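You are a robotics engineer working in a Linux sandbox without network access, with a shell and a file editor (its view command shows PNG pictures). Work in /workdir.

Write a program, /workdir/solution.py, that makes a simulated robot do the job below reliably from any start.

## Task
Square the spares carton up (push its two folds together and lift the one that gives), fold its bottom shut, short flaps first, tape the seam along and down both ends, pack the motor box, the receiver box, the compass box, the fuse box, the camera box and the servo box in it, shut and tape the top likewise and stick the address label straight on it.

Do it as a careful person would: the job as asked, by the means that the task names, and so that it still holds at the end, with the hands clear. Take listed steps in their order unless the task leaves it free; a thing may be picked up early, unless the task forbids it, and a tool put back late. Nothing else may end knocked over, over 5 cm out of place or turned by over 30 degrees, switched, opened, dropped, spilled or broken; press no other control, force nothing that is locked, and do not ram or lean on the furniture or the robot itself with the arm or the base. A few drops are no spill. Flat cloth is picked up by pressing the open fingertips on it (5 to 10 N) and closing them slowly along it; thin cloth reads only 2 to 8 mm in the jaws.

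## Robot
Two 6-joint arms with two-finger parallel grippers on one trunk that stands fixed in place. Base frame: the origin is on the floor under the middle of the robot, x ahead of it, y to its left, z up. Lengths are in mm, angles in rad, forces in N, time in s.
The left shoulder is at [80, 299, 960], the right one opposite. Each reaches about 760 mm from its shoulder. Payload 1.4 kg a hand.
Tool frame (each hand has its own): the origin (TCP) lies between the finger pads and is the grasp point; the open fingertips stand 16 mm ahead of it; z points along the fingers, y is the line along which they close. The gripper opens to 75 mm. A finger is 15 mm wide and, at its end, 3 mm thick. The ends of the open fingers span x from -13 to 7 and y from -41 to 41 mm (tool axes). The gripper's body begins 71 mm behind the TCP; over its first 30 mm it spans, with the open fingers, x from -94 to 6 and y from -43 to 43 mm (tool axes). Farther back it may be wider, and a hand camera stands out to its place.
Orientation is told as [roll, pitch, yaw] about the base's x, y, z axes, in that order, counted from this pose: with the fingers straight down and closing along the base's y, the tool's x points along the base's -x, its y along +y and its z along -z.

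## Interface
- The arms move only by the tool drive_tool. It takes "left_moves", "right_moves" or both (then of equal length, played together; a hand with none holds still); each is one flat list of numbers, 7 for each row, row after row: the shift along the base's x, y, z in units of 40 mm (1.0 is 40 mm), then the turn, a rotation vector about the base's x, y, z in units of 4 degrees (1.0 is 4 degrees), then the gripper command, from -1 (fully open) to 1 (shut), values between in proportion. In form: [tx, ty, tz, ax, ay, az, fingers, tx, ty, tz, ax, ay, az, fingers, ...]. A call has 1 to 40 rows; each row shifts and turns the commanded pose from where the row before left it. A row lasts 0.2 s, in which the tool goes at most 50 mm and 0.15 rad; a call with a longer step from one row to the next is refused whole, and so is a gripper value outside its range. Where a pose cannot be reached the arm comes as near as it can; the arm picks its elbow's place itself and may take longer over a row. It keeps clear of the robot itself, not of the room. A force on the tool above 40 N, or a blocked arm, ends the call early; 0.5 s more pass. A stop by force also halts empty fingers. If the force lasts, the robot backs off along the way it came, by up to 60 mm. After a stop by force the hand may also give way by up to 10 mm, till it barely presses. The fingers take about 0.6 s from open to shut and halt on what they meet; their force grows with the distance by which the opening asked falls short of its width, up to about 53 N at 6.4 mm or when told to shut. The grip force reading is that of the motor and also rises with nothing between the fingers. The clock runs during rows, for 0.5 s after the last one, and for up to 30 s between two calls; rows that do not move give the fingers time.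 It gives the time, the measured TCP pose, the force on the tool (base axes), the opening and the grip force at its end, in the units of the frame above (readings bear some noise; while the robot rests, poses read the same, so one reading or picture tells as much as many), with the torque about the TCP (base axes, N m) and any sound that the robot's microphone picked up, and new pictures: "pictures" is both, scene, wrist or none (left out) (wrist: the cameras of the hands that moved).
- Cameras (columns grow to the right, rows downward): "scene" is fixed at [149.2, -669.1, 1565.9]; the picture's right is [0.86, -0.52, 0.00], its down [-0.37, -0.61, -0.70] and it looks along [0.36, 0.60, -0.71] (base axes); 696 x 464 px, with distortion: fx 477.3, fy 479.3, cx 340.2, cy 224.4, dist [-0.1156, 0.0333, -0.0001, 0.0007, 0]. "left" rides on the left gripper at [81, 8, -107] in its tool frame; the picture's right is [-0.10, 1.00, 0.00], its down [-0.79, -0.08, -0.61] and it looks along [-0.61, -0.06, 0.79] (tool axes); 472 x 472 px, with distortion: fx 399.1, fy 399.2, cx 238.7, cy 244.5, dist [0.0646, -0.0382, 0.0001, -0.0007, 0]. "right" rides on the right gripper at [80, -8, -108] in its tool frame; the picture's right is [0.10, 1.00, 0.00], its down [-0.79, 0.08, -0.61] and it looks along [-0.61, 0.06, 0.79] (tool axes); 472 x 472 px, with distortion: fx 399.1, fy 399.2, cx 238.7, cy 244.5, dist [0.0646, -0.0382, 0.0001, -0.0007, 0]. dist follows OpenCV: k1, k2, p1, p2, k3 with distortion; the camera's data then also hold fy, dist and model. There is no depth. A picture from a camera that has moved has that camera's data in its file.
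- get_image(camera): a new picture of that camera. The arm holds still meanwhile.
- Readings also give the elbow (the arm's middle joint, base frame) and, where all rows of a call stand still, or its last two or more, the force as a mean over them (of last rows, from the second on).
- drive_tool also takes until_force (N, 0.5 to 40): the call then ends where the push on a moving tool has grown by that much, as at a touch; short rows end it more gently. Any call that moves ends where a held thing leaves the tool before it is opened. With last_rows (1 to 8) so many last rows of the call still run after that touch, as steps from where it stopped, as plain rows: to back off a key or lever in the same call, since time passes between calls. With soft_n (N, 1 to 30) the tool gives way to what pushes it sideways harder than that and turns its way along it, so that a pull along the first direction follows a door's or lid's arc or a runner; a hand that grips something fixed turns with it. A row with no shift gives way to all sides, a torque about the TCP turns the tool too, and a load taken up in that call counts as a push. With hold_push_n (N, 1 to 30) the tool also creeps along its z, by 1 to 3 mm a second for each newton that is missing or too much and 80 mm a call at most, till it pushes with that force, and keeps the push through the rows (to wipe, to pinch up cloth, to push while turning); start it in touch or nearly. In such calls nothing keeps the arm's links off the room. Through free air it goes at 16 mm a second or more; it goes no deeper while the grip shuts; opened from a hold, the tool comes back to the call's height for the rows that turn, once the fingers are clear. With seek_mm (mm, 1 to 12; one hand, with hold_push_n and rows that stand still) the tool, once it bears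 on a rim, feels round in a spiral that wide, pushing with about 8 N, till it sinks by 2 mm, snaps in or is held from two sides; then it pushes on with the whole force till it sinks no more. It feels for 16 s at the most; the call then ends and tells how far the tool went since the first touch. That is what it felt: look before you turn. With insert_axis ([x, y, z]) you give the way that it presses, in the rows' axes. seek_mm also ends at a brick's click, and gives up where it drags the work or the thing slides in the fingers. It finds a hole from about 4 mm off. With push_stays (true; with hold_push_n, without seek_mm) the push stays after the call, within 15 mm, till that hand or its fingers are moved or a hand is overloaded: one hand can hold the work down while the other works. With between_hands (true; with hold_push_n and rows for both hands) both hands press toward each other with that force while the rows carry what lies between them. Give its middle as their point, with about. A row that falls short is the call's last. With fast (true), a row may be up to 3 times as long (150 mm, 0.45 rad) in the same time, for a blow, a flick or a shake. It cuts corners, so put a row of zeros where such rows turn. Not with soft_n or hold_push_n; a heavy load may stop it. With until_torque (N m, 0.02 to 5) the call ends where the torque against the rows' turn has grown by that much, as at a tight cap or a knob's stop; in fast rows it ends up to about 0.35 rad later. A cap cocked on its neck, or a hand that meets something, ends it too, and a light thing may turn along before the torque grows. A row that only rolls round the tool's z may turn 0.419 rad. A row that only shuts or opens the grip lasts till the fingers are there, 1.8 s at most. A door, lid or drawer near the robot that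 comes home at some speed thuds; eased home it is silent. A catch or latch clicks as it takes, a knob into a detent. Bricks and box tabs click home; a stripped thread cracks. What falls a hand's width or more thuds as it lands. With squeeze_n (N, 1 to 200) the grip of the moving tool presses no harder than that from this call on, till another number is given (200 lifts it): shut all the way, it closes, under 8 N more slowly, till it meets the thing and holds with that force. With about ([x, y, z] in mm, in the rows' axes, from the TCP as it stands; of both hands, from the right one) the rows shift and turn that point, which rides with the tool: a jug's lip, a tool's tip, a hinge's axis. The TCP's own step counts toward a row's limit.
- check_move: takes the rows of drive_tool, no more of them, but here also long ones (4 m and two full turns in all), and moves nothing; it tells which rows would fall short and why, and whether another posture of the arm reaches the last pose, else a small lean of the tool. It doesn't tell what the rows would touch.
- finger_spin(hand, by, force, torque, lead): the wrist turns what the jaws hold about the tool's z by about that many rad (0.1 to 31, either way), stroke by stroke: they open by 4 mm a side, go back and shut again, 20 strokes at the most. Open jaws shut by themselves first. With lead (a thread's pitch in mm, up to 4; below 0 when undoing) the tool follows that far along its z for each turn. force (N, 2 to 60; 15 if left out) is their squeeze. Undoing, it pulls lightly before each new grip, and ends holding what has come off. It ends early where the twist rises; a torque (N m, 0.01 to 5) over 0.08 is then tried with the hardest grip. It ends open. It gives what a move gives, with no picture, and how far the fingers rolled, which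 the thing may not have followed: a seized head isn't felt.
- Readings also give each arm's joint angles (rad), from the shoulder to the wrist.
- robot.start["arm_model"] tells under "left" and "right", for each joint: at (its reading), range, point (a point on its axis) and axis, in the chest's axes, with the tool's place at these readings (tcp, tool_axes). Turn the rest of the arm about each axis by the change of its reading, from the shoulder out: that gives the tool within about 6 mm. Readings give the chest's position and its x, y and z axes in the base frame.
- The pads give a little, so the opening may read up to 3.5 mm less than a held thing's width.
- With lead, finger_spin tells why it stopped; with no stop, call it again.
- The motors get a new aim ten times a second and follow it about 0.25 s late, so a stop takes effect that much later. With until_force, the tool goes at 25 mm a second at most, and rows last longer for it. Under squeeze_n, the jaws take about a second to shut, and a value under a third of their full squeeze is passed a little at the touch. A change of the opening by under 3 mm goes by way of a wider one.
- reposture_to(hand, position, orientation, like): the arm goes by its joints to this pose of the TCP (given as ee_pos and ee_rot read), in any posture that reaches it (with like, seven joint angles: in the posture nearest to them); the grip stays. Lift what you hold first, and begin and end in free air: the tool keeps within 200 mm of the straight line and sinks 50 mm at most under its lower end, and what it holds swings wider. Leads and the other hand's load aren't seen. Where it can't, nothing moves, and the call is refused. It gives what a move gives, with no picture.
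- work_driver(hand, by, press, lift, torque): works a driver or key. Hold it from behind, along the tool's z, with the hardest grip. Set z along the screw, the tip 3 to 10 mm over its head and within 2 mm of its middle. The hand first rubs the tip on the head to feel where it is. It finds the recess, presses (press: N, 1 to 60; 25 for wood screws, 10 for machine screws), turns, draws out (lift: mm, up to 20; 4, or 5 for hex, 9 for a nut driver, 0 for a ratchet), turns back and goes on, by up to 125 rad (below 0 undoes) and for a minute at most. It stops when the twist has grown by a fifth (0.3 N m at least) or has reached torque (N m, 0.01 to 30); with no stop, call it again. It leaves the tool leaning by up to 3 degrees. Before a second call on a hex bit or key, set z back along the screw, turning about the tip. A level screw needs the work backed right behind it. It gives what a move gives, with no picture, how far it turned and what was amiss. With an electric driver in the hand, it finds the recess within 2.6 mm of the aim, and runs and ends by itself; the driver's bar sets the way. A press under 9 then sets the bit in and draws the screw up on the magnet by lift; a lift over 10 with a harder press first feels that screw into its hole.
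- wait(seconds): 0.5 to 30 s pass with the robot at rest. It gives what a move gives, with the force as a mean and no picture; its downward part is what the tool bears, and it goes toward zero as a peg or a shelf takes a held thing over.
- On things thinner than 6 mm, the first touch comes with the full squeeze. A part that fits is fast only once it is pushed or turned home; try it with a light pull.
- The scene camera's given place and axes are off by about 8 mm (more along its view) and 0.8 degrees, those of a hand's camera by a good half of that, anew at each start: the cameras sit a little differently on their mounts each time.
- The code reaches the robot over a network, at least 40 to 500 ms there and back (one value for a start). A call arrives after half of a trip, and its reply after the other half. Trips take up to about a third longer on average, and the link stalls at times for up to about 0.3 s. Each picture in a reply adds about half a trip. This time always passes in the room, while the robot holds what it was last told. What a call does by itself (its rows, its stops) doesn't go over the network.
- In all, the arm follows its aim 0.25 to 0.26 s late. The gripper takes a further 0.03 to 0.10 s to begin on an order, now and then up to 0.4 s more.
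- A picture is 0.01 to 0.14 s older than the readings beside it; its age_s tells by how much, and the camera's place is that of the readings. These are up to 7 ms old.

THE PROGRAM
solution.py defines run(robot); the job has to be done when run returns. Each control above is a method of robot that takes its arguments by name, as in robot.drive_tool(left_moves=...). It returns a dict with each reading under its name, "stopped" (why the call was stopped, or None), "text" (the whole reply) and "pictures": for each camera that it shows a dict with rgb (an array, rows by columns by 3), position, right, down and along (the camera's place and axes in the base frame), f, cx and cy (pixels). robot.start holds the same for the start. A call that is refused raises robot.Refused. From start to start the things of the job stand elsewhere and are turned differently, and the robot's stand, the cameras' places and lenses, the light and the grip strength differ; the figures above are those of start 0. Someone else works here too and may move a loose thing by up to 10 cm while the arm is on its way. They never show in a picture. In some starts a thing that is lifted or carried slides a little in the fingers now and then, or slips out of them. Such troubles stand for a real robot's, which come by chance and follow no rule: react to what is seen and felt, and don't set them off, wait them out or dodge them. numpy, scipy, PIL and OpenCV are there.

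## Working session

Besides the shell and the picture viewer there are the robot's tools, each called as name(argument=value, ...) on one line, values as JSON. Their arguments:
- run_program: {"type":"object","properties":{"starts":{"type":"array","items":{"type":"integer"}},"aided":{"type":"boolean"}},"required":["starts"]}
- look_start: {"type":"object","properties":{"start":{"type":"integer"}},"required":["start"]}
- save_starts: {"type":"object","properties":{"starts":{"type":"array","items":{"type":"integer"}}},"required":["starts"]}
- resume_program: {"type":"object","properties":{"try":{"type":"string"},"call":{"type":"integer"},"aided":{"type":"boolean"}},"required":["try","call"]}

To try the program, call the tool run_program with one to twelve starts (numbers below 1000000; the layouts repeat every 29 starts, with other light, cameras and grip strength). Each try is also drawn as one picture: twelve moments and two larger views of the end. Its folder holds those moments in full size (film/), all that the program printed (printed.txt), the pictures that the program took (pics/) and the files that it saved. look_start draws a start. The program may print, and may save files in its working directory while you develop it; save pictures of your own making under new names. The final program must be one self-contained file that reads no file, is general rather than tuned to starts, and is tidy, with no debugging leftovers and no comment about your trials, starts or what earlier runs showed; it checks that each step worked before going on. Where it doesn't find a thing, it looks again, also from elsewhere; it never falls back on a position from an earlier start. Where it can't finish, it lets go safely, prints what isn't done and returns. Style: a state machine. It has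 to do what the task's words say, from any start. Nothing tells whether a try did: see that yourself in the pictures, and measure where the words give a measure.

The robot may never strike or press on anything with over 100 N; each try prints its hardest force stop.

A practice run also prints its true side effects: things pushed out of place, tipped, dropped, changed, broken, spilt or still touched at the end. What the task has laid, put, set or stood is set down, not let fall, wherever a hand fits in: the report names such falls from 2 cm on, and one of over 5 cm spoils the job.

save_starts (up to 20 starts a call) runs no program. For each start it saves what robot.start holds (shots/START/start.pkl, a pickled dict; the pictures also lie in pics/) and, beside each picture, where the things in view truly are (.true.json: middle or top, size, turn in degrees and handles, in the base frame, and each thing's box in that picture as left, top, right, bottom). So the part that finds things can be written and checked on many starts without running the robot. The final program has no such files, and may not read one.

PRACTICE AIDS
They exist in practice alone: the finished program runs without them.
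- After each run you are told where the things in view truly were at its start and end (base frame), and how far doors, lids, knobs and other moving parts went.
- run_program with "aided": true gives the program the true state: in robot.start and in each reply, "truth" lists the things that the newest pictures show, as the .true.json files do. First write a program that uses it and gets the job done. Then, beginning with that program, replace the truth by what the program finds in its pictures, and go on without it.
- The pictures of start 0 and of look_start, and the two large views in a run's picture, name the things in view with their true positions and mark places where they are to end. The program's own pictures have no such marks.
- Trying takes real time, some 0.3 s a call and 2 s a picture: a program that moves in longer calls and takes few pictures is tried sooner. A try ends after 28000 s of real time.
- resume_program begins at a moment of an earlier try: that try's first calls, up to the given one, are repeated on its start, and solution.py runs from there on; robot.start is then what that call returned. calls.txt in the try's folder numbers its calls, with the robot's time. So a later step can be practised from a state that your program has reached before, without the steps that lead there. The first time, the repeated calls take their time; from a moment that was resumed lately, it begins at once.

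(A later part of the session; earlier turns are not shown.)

View /workdir/v/a.png

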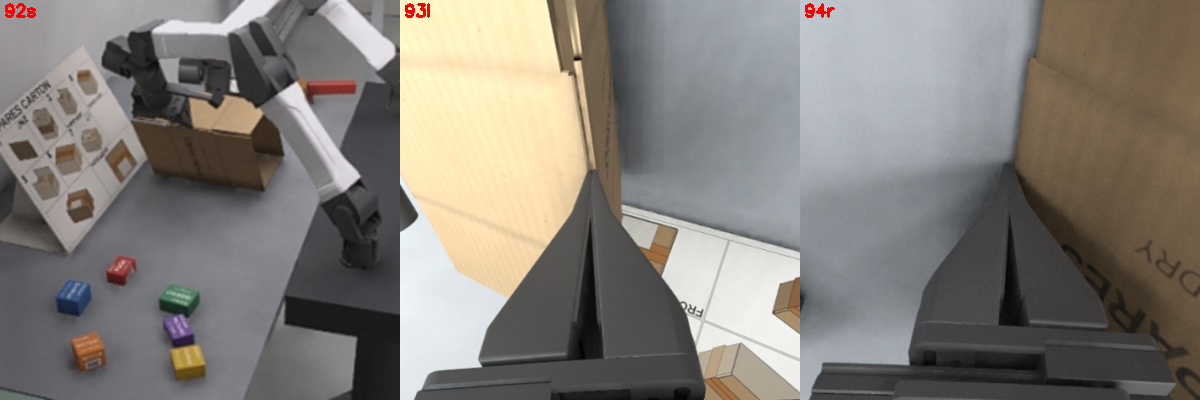

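```bash
cd /workdir; wc -l src/*.py dev/*.py; cat src/a_core.py
```

```text
   462 src/a_core.py
   142 src/b_things.py
   307 src/c_sight.py
   235 src/d_bench.py
   548 src/e_job.py
   200 dev/base.py
    31 dev/cart.py
   109 dev/dj.py
     8 dev/dry.py
    73 dev/dv.py
    11 dev/ed.py
    20 dev/fitk.py
     9 dev/g1.py
    15 dev/g2.py
    27 dev/gun.py
    35 dev/kin.py
    19 dev/lay.py
    11 dev/ld.py
    18 dev/mklay.py
    15 dev/mont.py
    46 dev/opt.py
    35 dev/see.py
    10 dev/sh.py
    53 dev/sim.py
    22 dev/t1.py
    39 dev/t10.py
    20 dev/t11.py
    24 dev/t12.py
    17 dev/t13.py
    14 dev/t2.py
    25 dev/t3.py
    10 dev/t4.py
    99 dev/t5.py
    32 dev/t6.py
    16 dev/t7.py
    31 dev/t8.py
    42 dev/t9.py
    26 dev/x1.py
  2856 total
"""Erects, packs, tapes and labels the spares carton with two soft arms. Lengths in mm, forces in N."""
from collections import Counter
from contextlib import suppress
from dataclasses import dataclass, field, replace
from functools import cached_property
from itertools import product

import cv2
import numpy as np
from numpy import cos, sin, radians as rad
from numpy.linalg import norm
from scipy.ndimage import map_coordinates
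from scipy.optimize import least_squares
from scipy.spatial.transform import Rotation

# ---------------------------------------------------------------- geometry

X, Y, Z = np.eye(3)
SIDE = {'left': 1.0, 'right': -1.0}
OTHER = {'left': 'right', 'right': 'left'}
TABLE = 740.0


class Trouble(Exception):
    """A step did not work out."""


def vec(*values):
    return np.array(values, float)


def unit(v):
    return np.asarray(v, float) / norm(v)


def turn(rotvec):
    return Rotation.from_rotvec(rotvec).as_matrix()


def turn_of(matrix):
    return Rotation.from_matrix(matrix).as_rotvec()


def heading(degrees):
    return vec(cos(rad(degrees)), sin(rad(degrees)), 0)


def bearing(v):
    return np.degrees(np.arctan2(v[1], v[0]))


def wrap(degrees, period=360):
    return (degrees + period / 2) % period - period / 2


def swing(start, toward, degrees):
    """The direction `start` turned by so many degrees toward the perpendicular direction `toward`."""
    return start * cos(rad(degrees)) + toward * sin(rad(degrees))


def frame(z, x):
    z = unit(z)
    x = unit(x - z * (x @ z))
    return np.column_stack([x, np.cross(z, x), z])


def pointing(course, dip, roll=0.0):
    """Tool axes with the fingers along a bearing and dipped below level; without roll the camera hangs underneath."""
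    z, x = (swing(heading(course), -Z, dip + more) for more in (0, 90))
    return frame(z, swing(x, np.cross(z, x), roll))


def about(axis, angles):
    """Rotation matrices about a coordinate axis, for an array of angles."""
    i, j = (axis + 1) % 3, (axis + 2) % 3
    out = np.zeros(np.shape(angles) + (3, 3))
    out[..., axis, axis] = 1
    out[..., i, i] = out[..., j, j] = cos(angles)
    out[..., j, i] = sin(angles)
    out[..., i, j] = -sin(angles)
    return out


CUBE = np.array(list(product((-1.0, 1.0), repeat=3)))
GLOBE = np.array([swing(heading(a), Z, e) for a in range(9, 360, 18) for e in (-89, -45, -1, 1, 45, 89)])


@dataclass
class Block:
    """A cuboid: its middle, its axes as columns, its half sizes, its colour and the radii by which it is rounded."""
    middle: np.ndarray
    axes: np.ndarray
    half: np.ndarray
    tint: str = ''
    radii: tuple = ()

    def distance(self, points):
        over = abs((points - self.middle) @ self.axes) - self.half
        return norm(np.maximum(over, 0), axis=-1) + np.minimum(over.max(-1), 0)

    def corners(self):
        local = np.sign(GLOBE) * (self.half - self.radii) + GLOBE * self.radii if self.radii else CUBE * self.half
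        return self.middle + local @ self.axes.T

    def hides(self, eye, points):
        start, rays = (eye - self.middle) @ self.axes, (points - eye) @ self.axes + 1e-9
        near, far = np.sort([(-self.half - start) / rays, (self.half - start) / rays], axis=0)
        return np.maximum(near.max(-1), 0) < np.minimum(far.min(-1), 1 - 2 / norm(rays, axis=-1))


def block(middle, size, tint='', radii=()):
    return Block(vec(*middle), np.eye(3), vec(*size) / 2, tint, radii)


# ---------------------------------------------------------------- the arms

JOINT_LOW = vec(-2.55, -1.536, 0.44, -1.536, -1.536, -2.059)
JOINT_HIGH = vec(2.55, 2.059, 3.054, 1.536, 1.536, 2.059)
STIFFNESS = vec(80, 80, 80, 10, 10, 10) * 1000
FRICTION = rad([0.2, 0.33, 0.42, 0.2, 0.3, 0.25])
STRIDE = vec(450, 450, 400, 260, 200, 150)
FLANGE = np.array([[0, 0, 1], [0, 1, 0], [-1, 0, 0.]])
FINGERS_DOWN = np.diag([-1.0, 1.0, -1.0])
TIP = vec(-3, 0, 16)
TRUNK = [block((0, 0, 832), (344, 910, 104)), *(block((60, 300 * sign, 920), (140, 130, 70)) for sign in (1, -1))]
FINGER_BALLS = [(x, y, z, r) for z, y, r, xs in [(12, 1, 4, (-9, 3)), (-4, 2, 6, (-16, -7, 1)), (-22, 4, 8, (-25, -13, -1)),
                                                 (-42, 7, 11, (-38, -21, -4)), (-63, 13, 14, (-80, -55, -31, -7))] for x in xs]


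class Chain:
    """The links of an arm, given the errors of its six joint readings, of its foot's place and of its foot's tilt."""

    def __init__(self, side, errors=np.zeros(11)):
        self.side, self.offsets = side, errors[..., :6]
        self.foot = vec(60, 300 * SIDE[side], 960) + errors[..., 6:9]
        self.stand = about(0, errors[..., 9]) @ about(1, errors[..., 10])

    def links(self, q):
        """Places and axes of the shoulder, elbow, both wrist joints and the tool, for one or many postures."""
        q = np.moveaxis(q + self.offsets, -1, 0)
        base = self.stand @ about(2, q[0])
        upper = base @ about(1, q[1])
        fore = upper @ about(1, q[2] - np.pi / 2)
        wrist = fore @ about(1, q[3])
        hand = wrist @ about(2, q[4]) @ about(0, q[5])
        axes = [upper, fore, wrist, hand, hand @ FLANGE]
        places = [self.foot + base @ vec(20, 0, 0)]
        for matrix, step in zip(axes, [(0, 0, 264), (245, 0, 60), (74, 0, 0), (166.35, 0, -44)]):
            places.append(places[-1] + matrix @ vec(*step))
        return places, axes

    def tool(self, q):
        places, axes = self.links(q)
        return places[-1], axes[-1]

    def posture(self, place, axes):
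        """The joint readings for one or many tool poses, and the margin to the arm's limits (below zero: out of reach)."""
        w = np.moveaxis((place - 166.35 * axes[..., 2] - 44 * axes[..., 0] - self.foot) @ self.stand, -1, 0)
        yaw = np.arctan2(w[1], w[0])
        m = np.moveaxis(about(2, -yaw) @ self.stand.T @ axes @ FLANGE.T, (-2, -1), (0, 1))
        pitch = (np.arctan2(-m[2, 0], m[0, 0]) + 2) % (2 * np.pi) - 2
        r, z = np.hypot(w[0], w[1]) - 20 - 74 * cos(pitch), w[2] + 74 * sin(pitch)
        upper, fore, reach = 264.0, np.hypot(245, 60), np.hypot(r, z)
        bend = np.arccos(np.clip((reach ** 2 - upper ** 2 - fore ** 2) / (2 * upper * fore), -1, 1))
        shoulder = np.arctan2(r, z) - np.arctan2(fore * sin(bend), upper + fore * cos(bend))
        elbow = bend + np.arctan2(60, 245)
        q = np.stack([yaw, shoulder, elbow, pitch - shoulder - elbow + np.pi / 2,
                      np.arcsin(np.clip(m[1, 0], -1, 1)), np.arctan2(-m[1, 2], m[1, 1])], -1) - self.offsets
        return q, np.minimum(joint_margin(q), (upper + fore - reach - 4) / 100)

    def torques(self, q, point, force):
        """What the joints must give for a force that is exerted at a point of the tool frame."""
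        places, axes = self.links(q)
        pivots = np.array([self.foot, *places[:4], places[3]])
        shafts = np.array([Z, *[axes[0][:, 1]] * 3, axes[2][:, 2], axes[3][:, 0]])
        return np.cross(shafts, places[-1] + axes[-1] @ point - pivots) @ force

    def balls(self, q, opening, extra=()):
        """Balls (middles, radii) that cover the arm, and what it holds, in each of the postures q."""
        hand = [(x, s * (opening / 2 + y), z, r) for x, y, z, r in FINGER_BALLS for s in (1, -1)]
        hand += [(x, y, -85, 16) for x in (-78, -44, -10) for y in (-28, 28)]
        hand += [(-44, 0, z, 31) for z in (-110, -145, -180)]
        hand += [(x, 8 * SIDE[self.side], -112, r) for x, r in [(5, 7), (25, 7), (45, 7), (65, 7), (86, 18)]]
        groups = [[(0, 0, z, r) for z, r in [(60, 50), (120, 34), (160, 34), (200, 34), (264, 52)]],
                  [(x, 0, 60, r) for x, r in [(35, 42), (95, 30), (140, 30), (185, 30), (245, 44)]],
                  [(40, 0, 45, 30), (74, 0, 65, 36)], [], hand + list(extra)]
        groups = [np.reshape(group, (-1, 4)) for group in groups]
        middles = [place[:, None] + group[:, :3] @ matrix.swapaxes(1, 2)
                   for place, matrix, group in zip(*self.links(np.atleast_2d(q)), groups)]
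        return np.concatenate(middles, 1), np.concatenate(groups)[:, 3]


def joint_margin(q):
    return np.minimum(q - JOINT_LOW, JOINT_HIGH - q).min(-1)


@dataclass
class Aim:
    """Where a tool is to be, how far it is open, and the force that it is to exert at a point of its frame."""
    place: np.ndarray
    axes: np.ndarray
    opening: float = 0.0
    force: np.ndarray = field(default_factory=lambda: np.zeros(3))
    point: np.ndarray = field(default_factory=lambda: TIP)

    @staticmethod
    def at(spot, axes, opening=0.0, force=(0, 0, 0), point=TIP):
        return Aim(spot - axes @ point, axes, opening, vec(*force), point)

    @staticmethod
    def touching(spot, normal, axes, press=0.0, opening=0.0):
        """The fingertips' foremost corner on a surface with the given outward normal."""
        x, y, _ = normal @ axes
        return Aim.at(spot, axes, opening, -press * normal, TIP - vec(8 * np.clip(3 * x, -1, 1), 2 * y, 0))

    @property
    def spot(self):
        return self.place + self.axes @ self.point

    def shifted(self, by):
        return replace(self, place=self.place + by, force=np.zeros(3))

    def backed(self, distance):
        return self.shifted(-distance * self.axes[:, 2])

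    def opened(self, opening):
        return replace(self, opening=opening)

    def pushing(self, force):
        return replace(self, force=force)

    def toward(self, goal, share):
        axes = turn(turn_of(goal.axes @ self.axes.T) * share) @ self.axes
        start = self.place + self.axes @ goal.point
        return Aim.at(start + (goal.spot - start) * share, axes, goal.opening,
                      self.force + (goal.force - self.force) * share, goal.point)


@dataclass
class Load:
    """What a hand holds: its weight, its centre of mass and balls that cover it, in the tool frame."""
    weight: float = 0.0
    middle: np.ndarray = field(default_factory=lambda: np.zeros(3))
    balls: tuple = ()


class Arm:
    """One arm: its readings, what it was last told, and its chain of links as drawn and as it truly is."""

    def __init__(self, side, reply):
        self.side = side
        self.chain = self.nominal = Chain(side)
        self.load = Load()
        self.trim = np.zeros(6)
        self.read(reply)
        self.adopt_reading()

    def read(self, reply):
        a, s = reply[self.side + '_joint angles'], -SIDE[self.side]
        self.joints = vec(s * a[0], a[1], a[3], a[4], -s * (a[5] - np.pi / 2), s * a[6])
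        self.read_pose = (vec(*reply[self.side + '_ee_pos']),
                          Rotation.from_euler('xyz', reply[self.side + '_ee_rot']).as_matrix() @ FINGERS_DOWN)
        self.force = vec(*reply[self.side + '_ft_force'])
        self.width = reply[self.side + '_width']
        self.squeeze = reply[self.side + '_grip_force']

    def adopt_reading(self):
        self.told, self.wanted, self.drag = self.read_pose, self.joints, np.zeros(6)
        self.aim = self.now()

    def now(self):
        return self.aim_of(self.joints, 0.0 if self.squeeze > 3 else self.width)

    def aim_of(self, q, opening):
        return Aim(*self.chain.tool(q), opening)

    def posture(self, aim):
        return self.chain.posture(aim.place, aim.axes)[0]

    def motors(self, aim):
        """The joint command with which the soft arm rests at the aim, and its margin to the limits."""
        q, margin = self.chain.posture(aim.place, aim.axes)
        give = np.zeros(6)
        for point, force in [(aim.point, aim.force), (self.load.middle, self.load.weight * Z)]:
            if force.any():
                give += self.chain.torques(q, point, force) / STIFFNESS
        return q + give, min(margin, joint_margin(q + give))

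    def step(self, aim):
        """The shift and turn that take the arm on to the aim, with a lead against its joints' friction."""
        q = self.motors(aim)[0]
        self.drag = np.clip(self.drag + q - self.wanted, -FRICTION, FRICTION)
        place, axes = self.nominal.tool(np.clip(q + self.drag + self.trim, JOINT_LOW + 0.005, JOINT_HIGH - 0.005))
        step = np.r_[place - self.told[0], turn_of(axes @ self.told[1].T)]
        self.told, self.wanted, self.aim = (place, axes), q, aim
        return step

    def reached(self):
        """Where the aim's spot has truly got to."""
        return replace(self.now(), point=self.aim.point).spot

    def margin(self, aim):
        """How far the command for an aim stays from the joints' limits and from the trunk; below zero it cannot be given."""
        q, margin = self.motors(aim)
        (middles,), radii = self.nominal.balls(q, aim.opening)
        return min(margin, *((b.distance(middles) - radii)[5:].min() / 100 for b in TRUNK))

    def eased(self, aim, most=45, margin=0.04):
        """The aim, pitched about its spot by as little as brings it within reach."""
        axis, tried = np.cross(Z, heading(np.degrees(self.posture(aim)[0]))), []
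        for degrees in sorted(range(-most, most + 1), key=abs):
            pitched = Aim.at(aim.spot, turn(axis * rad(degrees)) @ aim.axes, aim.opening, aim.force, aim.point)
            tried.append((self.margin(pitched), pitched))
            if tried[-1][0] >= margin:
                break
        return max(tried, key=lambda pair: pair[0])[1]


class Mover:
    """Drives both arms along straight lines or along planned ways round the things on the table."""

    def __init__(self, robot):
        self.robot = robot
        self.arms = {side: Arm(side, robot.start) for side in SIDE}
        self.left, self.right = self.arms['left'], self.arms['right']
        self.random = np.random.default_rng(0)
        self.heard = ''

    def obstacles(self):
        return TRUNK

    def send(self, **arguments):
        reply = self.robot.drive_tool(**arguments)
        for arm in self.arms.values():
            arm.read(reply)
        self.heard += reply['text']
        return reply

    def play(self, rows, **options):
        """Sends rows of aims (one dict by side for each row), forty to a call."""
        moves = {side + '_moves': [] for side in rows[0]}
        for row in rows:
            steps = {side: self.arms[side].step(aim) for side, aim in row.items()}
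            parts = 1 + int(max(max(norm(step[:3]) / 49, norm(step[3:]) / 0.148) for step in steps.values()))
            for side, step in steps.items():
                moves[side + '_moves'] += np.r_[step[:3] / 40 / parts, step[3:] / rad(4) / parts, 1 - row[side].opening / 37.5].tolist() * parts
        for first in range(0, max(map(len, moves.values())), 40 * 7):
            reply = self.send(**{key: numbers[first:first + 40 * 7] for key, numbers in moves.items()}, **options)
            if reply['stopped'] or 'out of reach' in reply['text']:
                for side in rows[0]:
                    self.arms[side].adopt_reading()
                raise Trouble('a move ended early: ' + str(reply['stopped'] or 'out of reach'))

    def rows_for(self, side, start, goal, speed):
        """How many rows a hand needs from one aim to the next, as a real number."""
        arm = self.arms[side]
        places, axes = arm.nominal.tool([arm.motors(start.toward(goal, share))[0] for share in np.linspace(0, 1, 5)])
        shift = norm(np.diff(places, axis=0), axis=1).max()
        angle = norm(turn_of(axes[1:] @ axes[:-1].swapaxes(1, 2)), axis=1).max()
        return 4 * max(shift / (speed * 0.2), angle / min(0.135, 0.04 + speed / 1800))

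    def move(self, speed=120, rest=0, squeeze=None, **ways):
        """Moves hands straight from aim to aim; two ways of equal length keep in step at every aim."""
        ways = {side: [self.arms[side].aim, *(way if isinstance(way, list) else [way])] for side, way in ways.items()}
        costs = {side: np.array([self.rows_for(side, a, b, speed) + 1e-3 for a, b in zip(way, way[1:])])
                 for side, way in ways.items()}
        if len({len(way) for way in ways.values()}) == 1:
            costs = dict.fromkeys(ways, np.max(list(costs.values()), 0))
        count = int(max(cost.sum() for cost in costs.values())) + 1
        rows = [{} for _ in range(count)]
        for side, way in ways.items():
            marks = np.r_[0, np.cumsum(costs[side])]
            for row, t in zip(rows, np.interp(np.arange(1, count + 1) / count, marks / marks[-1], range(len(way)))):
                i = min(int(t), len(way) - 2)
                row[side] = way[i].toward(way[i + 1], t - i)
        self.play(rows + rows[-1:] * rest, **({'squeeze_n': squeeze} if squeeze else {}))

    def fingers(self, side, opening, rest=2, squeeze=None):
        self.move(rest=rest, squeeze=squeeze, **{side: self.arms[side].aim.opened(opening)})

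    def gaps(self, side, q, opening, blocks, laden=True):
        """For each posture and each ball of an arm, its distance from the table, the blocks and the other arm; and the radii."""
        arm, other = self.arms[side], self.arms[OTHER[side]]
        middles, radii = arm.chain.balls(q, opening, arm.load.balls if laden else ())
        gap = middles[..., 2] - TABLE
        for b in blocks:
            gap = np.minimum(gap, b.distance(middles))
        (theirs,), sizes = other.chain.balls(other.posture(other.aim), other.aim.opening, other.load.balls)
        squares = (middles ** 2).sum(-1)[..., None] - 2 * middles @ theirs.T + (theirs ** 2).sum(-1)
        return (np.minimum(gap, (np.sqrt(abs(squares)) - sizes - 12).min(-1)) - radii)[:, 1:], radii[1:]

    def slack(self, side, aims, blocks):
        """For each aim, the room that the arm keeps from its limits and from the blocks; thin parts need less of it."""
        arm = self.arms[side]
        q, margin = arm.chain.posture(np.array([aim.place for aim in aims]), np.array([aim.axes for aim in aims]))
        room, within = 150 * margin, margin > 0
        gaps, radii = self.gaps(side, q[within], aims[0].opening, blocks, laden=False)
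        room[within] = np.minimum(room[within], (gaps * (0.7 + 8 / radii)).min(1))
        return room

    def plan(self, side, goal, room=28):
        """A way in joint space to the goal that keeps clear of everything known: two random trees, then short cuts."""
        arm, blocks = self.arms[side], self.obstacles()
        low, high = np.maximum(JOINT_LOW + 0.1, vec(-1.4, -0.7, 0.7, -9, -9, -9)), np.minimum(JOINT_HIGH - 0.1, vec(1.4, 1.3, 9, 9, 9, 9))
        ends = np.array([arm.posture(arm.aim), arm.posture(goal)])
        scale = np.maximum(STRIDE, 250 * (arm.load.weight > 2))
        at_ends = self.gaps(side, ends, goal.opening, blocks)[0]

        def free(a, b):
            q = np.linspace(a, b, int(norm((b - a) * scale) / 14) + 2)
            from_ends = norm((q[:, None] - ends) * scale, axis=-1)
            needed = np.minimum(room, (at_ends - 42 / room + room / 230 * from_ends[..., None]).min(1))
            return all((self.gaps(side, q[k::3], goal.opening, blocks)[0] >= needed[k::3]).all() for k in range(min(3, len(q))))

        way = list(ends) if free(*ends) else None
        trees = [[[ends[0]]], [[ends[1]]]]
        for attempt in range(500 if way is None else 0):
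            centre = ends[0] + (ends[1] - ends[0]) * self.random.choice([0, 1, self.random.random()])
            spread = self.random.uniform(15, 90 + attempt)
            q = np.clip(centre + spread * (self.random.normal(size=6) - vec(0, 0.6, 0.4, 0, 0, 0)) / scale, low, high)
            reached = []
            for tree in trees:
                branch = min(tree, key=lambda path: norm((path[-1] - q) * scale))
                if free(branch[-1], q):
                    tree.append(branch + [q])
                    reached.append(branch)
            if len(reached) == 2:
                way = reached[0] + [q] + reached[1][::-1]
                break
        if way is None and room > 7:
            return self.plan(side, goal, room // 2)
        if way is None:
            raise Trouble(f'no free way for the {side} arm')
        for _ in range(40):
            if len(way) > 2:
                i, j = sorted(self.random.choice(len(way) - 1, 2, replace=False))
                a, b = (way[k] + (way[k + 1] - way[k]) * self.random.choice([end, self.random.random()]) for k, end in [(i, 0), (j, 1)])
                if free(a, b):
                    way = way[:i + 1] + [a, b] + way[j + 1:]
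                    way = way[:1] + [q for before, q in zip(way, way[1:]) if norm(q - before) > 1e-9]
        steps = [q for a, b in zip(way, way[1:]) for q in np.linspace(a, b, int(norm((b - a) * scale) / 45) + 2)[1:]]
        return [arm.aim_of(q, goal.opening) for q in steps[:-1]] + [goal]

    def travel(self, **goals):
        """Takes the hands through free air to their goals, one after the other."""
        for side, goal in goals.items():
            if self.arms[side].margin(goal) < 0:
                raise Trouble(f'a place is out of reach of the {side} arm')
            self.move(speed=220, **{side: self.plan(side, goal)})
            self.learn_droop(side, 0.4)

    def learn_droop(self, side, share):
        arm = self.arms[side]
        arm.trim = np.clip(arm.trim + share * (arm.posture(arm.aim) - arm.joints), -0.03, 0.03)

    def home_in(self, side):
        """Makes up for what a hand in free air still lacks of its aim."""
        arm = self.arms[side]
        for _ in range(2):
            if norm(arm.reached() - arm.aim.spot) > 1.5:
                self.learn_droop(side, 0.9)
                self.move(rest=1, **{side: arm.aim})
```

```bash
cd /workdir; cat src/b_things.py; cat src/d_bench.py
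```

```text
from a_core import *  # build: skip


# ---------------------------------------------------------------- the things

WALLS = ('front', 'right', 'back', 'left')
FLAPS = [(wall, end) for end in (-1, 1) for wall in WALLS]
FLAP, CARD = 80.0, 3.0
BOXES = {'motor': ((46, 46, 38), 'orange'), 'receiver': ((58, 38, 24), 'purple'), 'compass': ((50, 50, 28), 'yellow'),
         'fuse': ((56, 36, 26), 'red'), 'camera': ((56, 44, 36), 'blue'), 'servo': ((60, 48, 28), 'green')}
SHAPES = {name: [block((0, 0, size[2] / 2), size, tint)] for name, (size, tint) in BOXES.items()}
SHAPES['gun'] = [block((-229, 33, 1), (130, 22, 32.5), 'red', (6, 6, 6)), block((-104, 59, 25.5), (74, 74, 1), 'red', (37, 37, 0)),
                 block((-104, 59, 0.5), (106, 106, 50), 'tape', (53, 53, 0)), block((-22, 16, 0), (70, 58, 54))]
SHAPES['label'] = [block((0, 0, 0), (114, 76, 0.2), 'white')]
SHAPES['feeder'] = [block((30, 0, -38), (110, 118, 74), 'dark'), *SHAPES['label']]
SHEET_UP = swing(Z, X, 29)
SHAPES['sheet'] = [Block(150 * SHEET_UP + 40 * np.cross(Y, SHEET_UP), frame(SHEET_UP, X), vec(48, 220, 160))]
SHEET_PROBES = {tint: np.array([left * Y + up * SHEET_UP for left, up in spots]) for tint, spots in {
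    'ink': [(143, 222), (43, 230), (-55, 230), (-153, 230), (146, 138), (48, 140), (-50, 132), (125, 45), (80, 45), (-70, 62), (-125, 62)],
    'paper': [(97, 228), (-8, 228), (-102, 228), (60, 187), (-120, 140), (-170, 140), (175, 50), (25, 50), (-20, 50), (-175, 50), (60, 95)]}.items()}
SHAPES['unknown'] = [block((500, 0, 30), (1000, 1800, 100)), block((770, 0, 160), (400, 660, 400))]
BALLS = {name: [(*corner * (vec(*size) / 2 - 9) + size[2] / 2 * Z, 12) for corner in CUBE] for name, (size, _) in BOXES.items()}
BALLS['gun'] = [*((x, y, z, r) for x, y, r in [(0, 0, 14), (-11, 16, 12), (-45, 20, 18)] for z in (-14, 14)),
                *((*vec(-104, 59, 0) + 28 * heading(a), 32) for a in range(0, 360, 60)), *((x, 33, 0, 19) for x in range(-170, -290, -22))]
BALLS['label'] = [(x, y, 0, 22) for x in (-10, 38) for y in (-20, 20)]


@dataclass
class Thing:
    """Something rigid: its name, the place of its origin and its axes as columns."""
    name: str
    place: np.ndarray
    axes: np.ndarray

    @cached_property
    def blocks(self):
        return [replace(b, middle=self.at(*b.middle), axes=self.axes @ b.axes) for b in SHAPES[self.name]]

    def at(self, *local):
        return self.place + self.axes @ vec(*local)

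    def varied(self, change):
        """The thing, shifted along its own axes and turned about them (in degrees)."""
        return replace(self, place=self.at(*change[:3]), axes=self.axes @ turn(rad(change[3:6])))

    @property
    def middle(self):
        return self.at(-141, 50, 0) if self.name == 'gun' else self.blocks[0].middle if self.name in BOXES else self.place

    def likes(self):
        """The thing in each of the ways to name its sides that cannot be told apart."""
        period = 360 if self.name not in BOXES else 90 if np.ptp(BOXES[self.name][0][:2]) == 0 else 180
        return [self.slid(self.middle, degrees) for degrees in range(0, 360, period)]

    def balls(self):
        balls = np.array(BALLS[self.name])
        return self.place + balls[:, :3] @ self.axes.T, balls[:, 3]

    def slid(self, middle, degrees):
        """The thing with its middle at another place of the same height, turned about the vertical."""
        spin = turn(Z * rad(degrees))
        return replace(self, place=vec(*middle[:2], self.middle[2]) + spin @ (self.place - self.middle), axes=spin @ self.axes)


@dataclass
class Carton(Thing):
    """Its origin is its middle; its axes run along the front wall, from bottom to top and from front to back."""
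    shear: float = 90.0
    flaps: np.ndarray = field(default_factory=lambda: np.zeros(8))

    @property
    def seam(self):
        return bearing(-self.axes[:, 0])

    def lid(self):
        """Of the standing carton: the middle of its upper end, and the ways along its seam and across it."""
        return self.place + 50.5 * Z, heading(self.seam), heading(self.seam - 90)

    def folded(self, long=None, short=None):
        flaps = self.flaps.copy()
        for first, angle in [(4, long), (5, short)]:
            flaps[first::2] = flaps[first::2] if angle is None else angle
        return replace(self, flaps=flaps)

    def wall(self, name):
        """Middle of a wall's inner face, its outward normal, its half length and its half height."""
        u, _, w = self.axes.T
        side, normal = swing(u, w, self.shear), swing(u, w, self.shear - 90)
        shift, out = {'front': (-80 * side, -w), 'back': (80 * side, w), 'left': (-110 * u, -normal), 'right': (110 * u, normal)}[name]
        return (self.place + shift, out, *((110, 50.5) if name in ('front', 'back') else (80, 47)))

    @cached_property
    def blocks(self):
        """The four walls, the four bottom flaps and the four top flaps."""
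        up, found = self.axes[:, 1], {}
        for name in WALLS:
            middle, out, length, height = self.wall(name)
            middle, along = middle + out * CARD / 2, np.cross(up, out)
            found[name] = Block(middle, np.array([along, up, out]).T, vec(length, height, CARD / 2), 'card')
            for end in (-1, 1):
                reach, face = (swing(up * end, -out, self.flaps[FLAPS.index((name, end))] + more) for more in (0, 90))
                found[name, end] = Block(middle + up * end * height + reach * FLAP / 2, np.array([along, reach, face]).T,
                                         vec(length - 3, FLAP / 2, CARD / 2), 'card')
        return [found[key] for key in (*WALLS, *FLAPS)]

    def varied(self, change):
        """As any thing, and sheared and with its flaps turned; lying, it keeps its front wall at the same height."""
        shear, moved = self.shear + change[6], super().varied(change)
        rise = 80 * (sin(rad(shear)) - sin(rad(self.shear))) * self.axes[2, 2] * Z
        return replace(moved, place=moved.place + rise, shear=shear, flaps=self.flaps + change[7:])


def standing(place, seam, lower, shear=90.0):
    """The carton upright, its seam along a bearing, on its open (0) or shut (90) lower flaps, with the upper ones open."""
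    height = TABLE + (131 if lower == 0 else 54)
    axes = np.column_stack([-heading(seam), Z, heading(seam + 90)])
    return Carton('carton', vec(*place[:2], height), axes, shear, np.repeat([float(lower), 0.0], 4))


@dataclass
class Grip:
    """How a hand holds a thing: the tool's place and axes in the thing's frame, and the width between the jaws."""
    place: np.ndarray
    axes: np.ndarray
    width: float

    @staticmethod
    def of(thing, aim, width):
        return Grip((aim.place - thing.place) @ thing.axes, thing.axes.T @ aim.axes, width)

    def on(self, thing, opening=0.0, force=(0, 0, 0)):
        """The hand's aim for a pose of the thing; its spot is the thing's origin."""
        return Aim.at(thing.place, thing.axes @ self.axes, opening, force, -self.place @ self.axes)

    def thing(self, name, aim):
        axes = aim.axes @ self.axes.T
        return Thing(name, aim.place - axes @ self.place, axes)

    def load(self, name):
        weight, middle = (4.6, vec(-122, 42, 0)) if name == 'gun' else (0.6 * (name in BOXES), 15 * Z)
        balls = [(*(vec(*ball[:3]) - self.place) @ self.axes, ball[3]) for ball in BALLS[name]]
        return Load(weight, (middle - self.place) @ self.axes, balls)
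from c_sight import *  # build: skip


# ---------------------------------------------------------------- finding, taking and setting down

SURVEY = [(210, 470, 940, -20, 50, -60), (200, 440, 910, -50, 50, -30), (490, 250, 1020, -70, 60, 40), (430, 70, 940, 0, 80, 20),
          (280, 100, 880, -50, 60, -30), (340, 200, 910, 50, 50, 30), (220, 510, 970, -40, 70, -20)]
ON_TABLE = vec(30, 30, 0, 0, 0, 20)
SQUEEZE = {'left': 16, 'right': 200}
CARRY_HEIGHT = {'left': 45, 'right': 130}
FLAT_HEIGHT, FLAT_SHEAR = TABLE + 6.1, 2.2
HAUNTS = [(Thing('sheet', vec(720, 30, TABLE), np.eye(3)), (160, 280), 15),
          (Carton('carton', vec(450, 80, FLAT_HEIGHT), turn(-Z * np.pi / 2), FLAT_SHEAR), (250, 250), 180),
          (Thing('gun', vec(600, -330, TABLE + 29), np.eye(3)), (220, 220), 50),
          (Thing('feeder', vec(500, -450, TABLE + 75), np.eye(3)), (250, 200), 50),
          *((Thing(name, vec(490, 290, TABLE), np.eye(3)), (300, 330), 180) for name in BOXES)]


def mirrored(side, x, y, z, course, dip, roll):
    """An open hand's aim, given as for the left hand."""
    return Aim.at(vec(x, y * SIDE[side], z), pointing(course * SIDE[side], dip, roll * SIDE[side]), 75)


def doubt_of(thing):
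    """How far a thing on the table may be from a guess, in each of its ways to vary."""
    if thing.name != 'carton':
        return ON_TABLE
    if thing.shear < 5:
        return np.r_[ON_TABLE, [0.3] * 9]
    if thing.axes[2, 2] > 0.5:
        return np.r_[ON_TABLE, 15, [2] * 8]
    return np.r_[30, 0.5, 30, 0, 20, 0, 8, [2] * 4, np.where(thing.flaps[4:] > 75, 3, 12)]


@dataclass
class Hold:
    """A thing in a hand: how it lay before, and how it is gripped."""
    lay: Thing
    grip: Grip


class Bench(Mover):
    """Keeps track of where the things are, looks for them and moves them about."""

    def __init__(self, robot):
        super().__init__(robot)
        self.sight = Sight()
        self.things = {'unknown': Thing('unknown', TABLE * Z, np.eye(3))}
        self.held = {}
        self.surveyed = [View(camera, picture, self.arms) for camera, picture in robot.start['pictures'].items()]

    def obstacles(self, *but):
        return [*TRUNK, *(b for name, thing in self.things.items() if name not in but for b in thing.blocks)]

    def rest(self, *sides):
        self.travel(**{side: mirrored(side, 290, 400, 990, -15, 62, 0) for side in sides})

    def view(self, camera):
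        view = View(camera, self.robot.get_image(camera=camera)['pictures'][camera], self.arms)
        view.settle(self.sight.errors)
        return view

    def gaze(self, side, target, distance, dips=(35, 65), afresh=False):
        """A picture from the nearest pose (or, afresh, from any) in which a hand's camera has the target in free view."""
        arm, blocks = self.arms[side], self.obstacles()
        point = MOUNTS[side][0] + distance * swing(Z, -X, 23)
        aims = [Aim.at(target, pointing(bearing(target - arm.chain.foot) + course, dip, roll) @ about(1, rad(23)), 75, point=point)
                for course, dip, roll in self.random.uniform((-90, dips[0], -90), (90, dips[1], 90), (700, 3))]
        eyes = np.array([aim.place + aim.axes @ MOUNTS[side][0] for aim in aims])
        hidden = sum(b.hides(target, eyes) for thing in self.things.values() if norm(thing.middle - target) > 60 for b in thing.blocks)
        effort = self.random.uniform(0, 5, len(aims)) if afresh else self.effort(side, aims)
        self.travel(**{side: aims[np.argmax(np.minimum(self.slack(side, aims, blocks), 25) - 20 * (hidden > 0) - effort)]})
        return self.view(side)

    def effort(self, side, aims):
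        """Roughly the seconds that it takes to get to each aim."""
        arm = self.arms[side]
        q = arm.chain.posture(np.array([aim.place for aim in aims]), np.array([aim.axes for aim in aims]))[0]
        return 1.5 * norm(q - arm.joints, axis=1)

    def look_round(self, askew):
        """Takes pictures of the whole table with both hands."""
        self.travel(right=mirrored('right', *SURVEY[-1]))
        for side in SIDE:
            for pose in SURVEY:
                self.travel(**{side: self.arms[side].eased(mirrored(side, *pose + vec(0, 0, 0, askew, 0, 0)))})
                self.surveyed.append(self.view(side))
        self.surveyed.append(self.view('scene'))

    def search(self, views, reaches):
        """Looks for every thing all over its part of the table; gives those that show well."""
        found = {}
        for thing, span, degrees in HAUNTS:
            shun = [b for other in found.values() for b in other.blocks]
            for askew in (0, 25, -25):
                guess = self.sight.seek(thing, views, span, degrees, shun)
                if thing.name == 'sheet':
                    support = max(self.sight.showing(guess, view) for view in views)
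                else:
                    finding, = self.sight.fit(views, [(guess.slid(guess.middle, askew), doubt_of(guess))], found.values(), reaches)
                    guess, support = finding.thing, finding.support
                if support > 0.5:
                    found[thing.name] = guess
                    break
        return found

    def take_stock(self):
        """Finds the things in the survey's pictures, and from them the errors of the arms and the cameras."""
        views, sight = self.surveyed, Sight()
        self.sight = sight
        by_camera = {camera: [view for view in views if view.camera == camera] for camera in DOUBTS}
        for side in SIDE:
            sight.find_tips(side, by_camera[side])
        for view in views:
            view.settle(sight.errors)
        known = [thing for thing in self.search(by_camera['scene'], (5, 3, 3)).values() if thing.name != 'sheet']
        if not known:
            raise Trouble('nothing shows in the scene camera')
        for side in SIDE:
            sight.align(side, by_camera[side], known)
        sight.fit(views, [(thing, doubt_of(thing)) for thing in known], reaches=(16, 12, 8, 5), calibrate=True)
        found = self.search(views, (16, 12, 8, 5, 3))
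        missing = [thing.name for thing, *_ in HAUNTS if thing.name not in found]
        if missing:
            raise Trouble('not found: ' + ', '.join(missing))
        carton = found['carton']
        found['carton'] = max([carton, carton.slid(carton.place, 180)], key=lambda guess: slit_contrast(guess, views))
        findings = sight.fit(views, [(thing, doubt_of(thing)) for thing in found.values()], reaches=(8, 5, 3, 3), calibrate=True)
        self.things = {finding.thing.name: finding.thing for finding in findings}
        for side, arm in self.arms.items():
            arm.chain = true_chain(side, sight.errors[side])
            arm.aim = arm.aim_of(arm.wanted, arm.aim.opening)

    def locate(self, views, guesses, spans=(0, 40, 130)):
        """The best fit to the views at or near one of the guesses at a thing, or None; it is kept as the thing's place."""
        others = [thing for name, thing in self.things.items() if name != guesses[0].name]
        for span in spans:
            starts = [self.sight.seek(guess, views, (span, span), span / 2) if span else guess for guess in guesses]
            best = max((self.sight.fit(views, [(start, doubt_of(start))], others, (24, 16, 12, 8, 5, 3, 3))[0] for start in starts),
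                       key=lambda finding: finding.support)
            if best.support > (0.72 if best.count > 100 else 0.62) and best.count > 12 and best.doubt[:3].max() < 4:
                self.things[best.thing.name] = best.thing
                return best.thing

    def find(self, side, name, views=()):
        """Looks for a thing in the given pictures, and then from other places."""
        known = self.things[name]
        found = views and self.locate(views, [known], (0, 40))
        for attempt in range(4):
            if found:
                return found
            found = self.locate([self.gaze(side, known.middle, 280, afresh=attempt > 0), self.view('scene')], [known], (0, 130, 250))
        raise Trouble(f'the {name} is not to be seen')

    def find_carton(self, *guesses):
        """Measures the carton with all three cameras."""
        guesses = guesses or [self.things['carton']]
        for attempt in range(3):
            views = [self.gaze(side, guesses[0].place, 340, afresh=attempt > 0) for side in SIDE]
            found = self.locate([*views, self.view('scene')], guesses)
            if found:
                return found
        raise Trouble('the carton does not look as it should')

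    def above(self, side, aim, height):
        return self.arms[side].eased(aim.backed(20).shifted(height * Z))

    def best_grip(self, side, thing, grips):
        """Of grips with their drawbacks, the best one: the room that it has, the thing named to suit it, and the grip."""
        options = [(like, grip, drawback) for like in thing.likes() for grip, drawback in grips]
        aims = [grip.on(like, 75) for like, grip, _ in options]
        slack = self.slack(side, aims, self.obstacles(thing.name))
        best = np.argmax(2 * np.minimum(slack, 7) + np.minimum(slack, 18) / 2 - self.effort(side, aims) - [option[2] for option in options])
        return slack[best], *options[best][:2]

    def pick(self, side, name, grips):
        """Goes over a thing, makes sure that it still lies there, grips it and lifts it."""
        arm = self.arms[side]
        for _ in range(4):
            slack, thing, grip = self.best_grip(side, self.things[name], grips)
            if slack < 1:
                raise Trouble(f'no room to grip the {name}')
            self.travel(**{side: self.above(side, grip.on(thing, 75), 45)})
            self.things[name] = thing
            seen = self.find(side, name, [self.view(side)])
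            aim = grip.on(seen, 75)
            over = self.above(side, aim, 45)
            if norm(over.place - arm.aim.place) < 15 and norm(turn_of(over.axes @ arm.aim.axes.T)) < 0.25:
                break
        else:
            raise Trouble(f'the {name} does not stay in its place')
        self.move(speed=90, rest=1, **{side: [self.above(side, aim, 25), aim]})
        self.fingers(side, 0, 3, SQUEEZE[side])
        if abs(arm.width - grip.width) > 6:
            self.fingers(side, min(arm.width + 14, 75))
            self.move(**{side: over.opened(arm.aim.opening)})
            raise Trouble(f'the {name} is not squarely in the jaws')
        self.held[side], arm.load = Hold(self.things.pop(name), grip), grip.load(name)
        self.move(speed=70, **{side: [arm.eased(arm.aim.shifted(20 * Z), 4), self.above(side, arm.aim, CARRY_HEIGHT[side])]})
        self.regard_hold(side)

    def check_hold(self, side):
        hold = self.held[side]
        if abs(self.arms[side].width - hold.grip.width) > 8:
            raise Trouble(f'the {hold.lay.name} has slipped out of the jaws')

    def regard_hold(self, side, *views):
        """Measures how the held thing sits in the jaws; it may have slid in them or pivoted between the pads."""
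        arm, hold = self.arms[side], self.held[side]
        self.check_hold(side)
        views, across = [self.view(side), *views], abs(hold.grip.axes[:, 1])
        for pivot in (0, 15, -15, 30, -30, 50, -50):
            guess = replace(hold.grip, axes=hold.grip.axes @ about(1, rad(pivot))).thing(hold.lay.name, arm.now())
            finding, = self.sight.fit(views, [(guess, np.r_[8 - 7 * across, 0.5 + 6 * across])], self.things.values(), (28, 18, 12, 8, 5, 3))
            if finding.support > 0.6:
                hold.grip = Grip.of(finding.thing, arm.now(), hold.grip.width)
                break
        return hold.grip

    def put(self, side, goal):
        """Sets the held thing down in the given pose and takes the hand off it."""
        arm = self.arms[side]
        self.travel(**{side: self.above(side, self.held[side].grip.on(goal), CARRY_HEIGHT[side])})
        aim = self.regard_hold(side).on(goal)
        self.move(speed=70, **{side: [arm.eased(aim.shifted(15 * Z)), arm.eased(aim.shifted(-2 * Z), margin=0)]})
        self.release(side, goal, 75)
        self.move(**{side: self.above(side, arm.aim, 45)})

    def release(self, side, thing, opening):
        arm = self.arms[side]
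        arm.load = Load()
        self.move(rest=1, **{side: arm.aim})
        self.fingers(side, opening, 3)
        del self.held[side]
        self.things[thing.name] = thing
```

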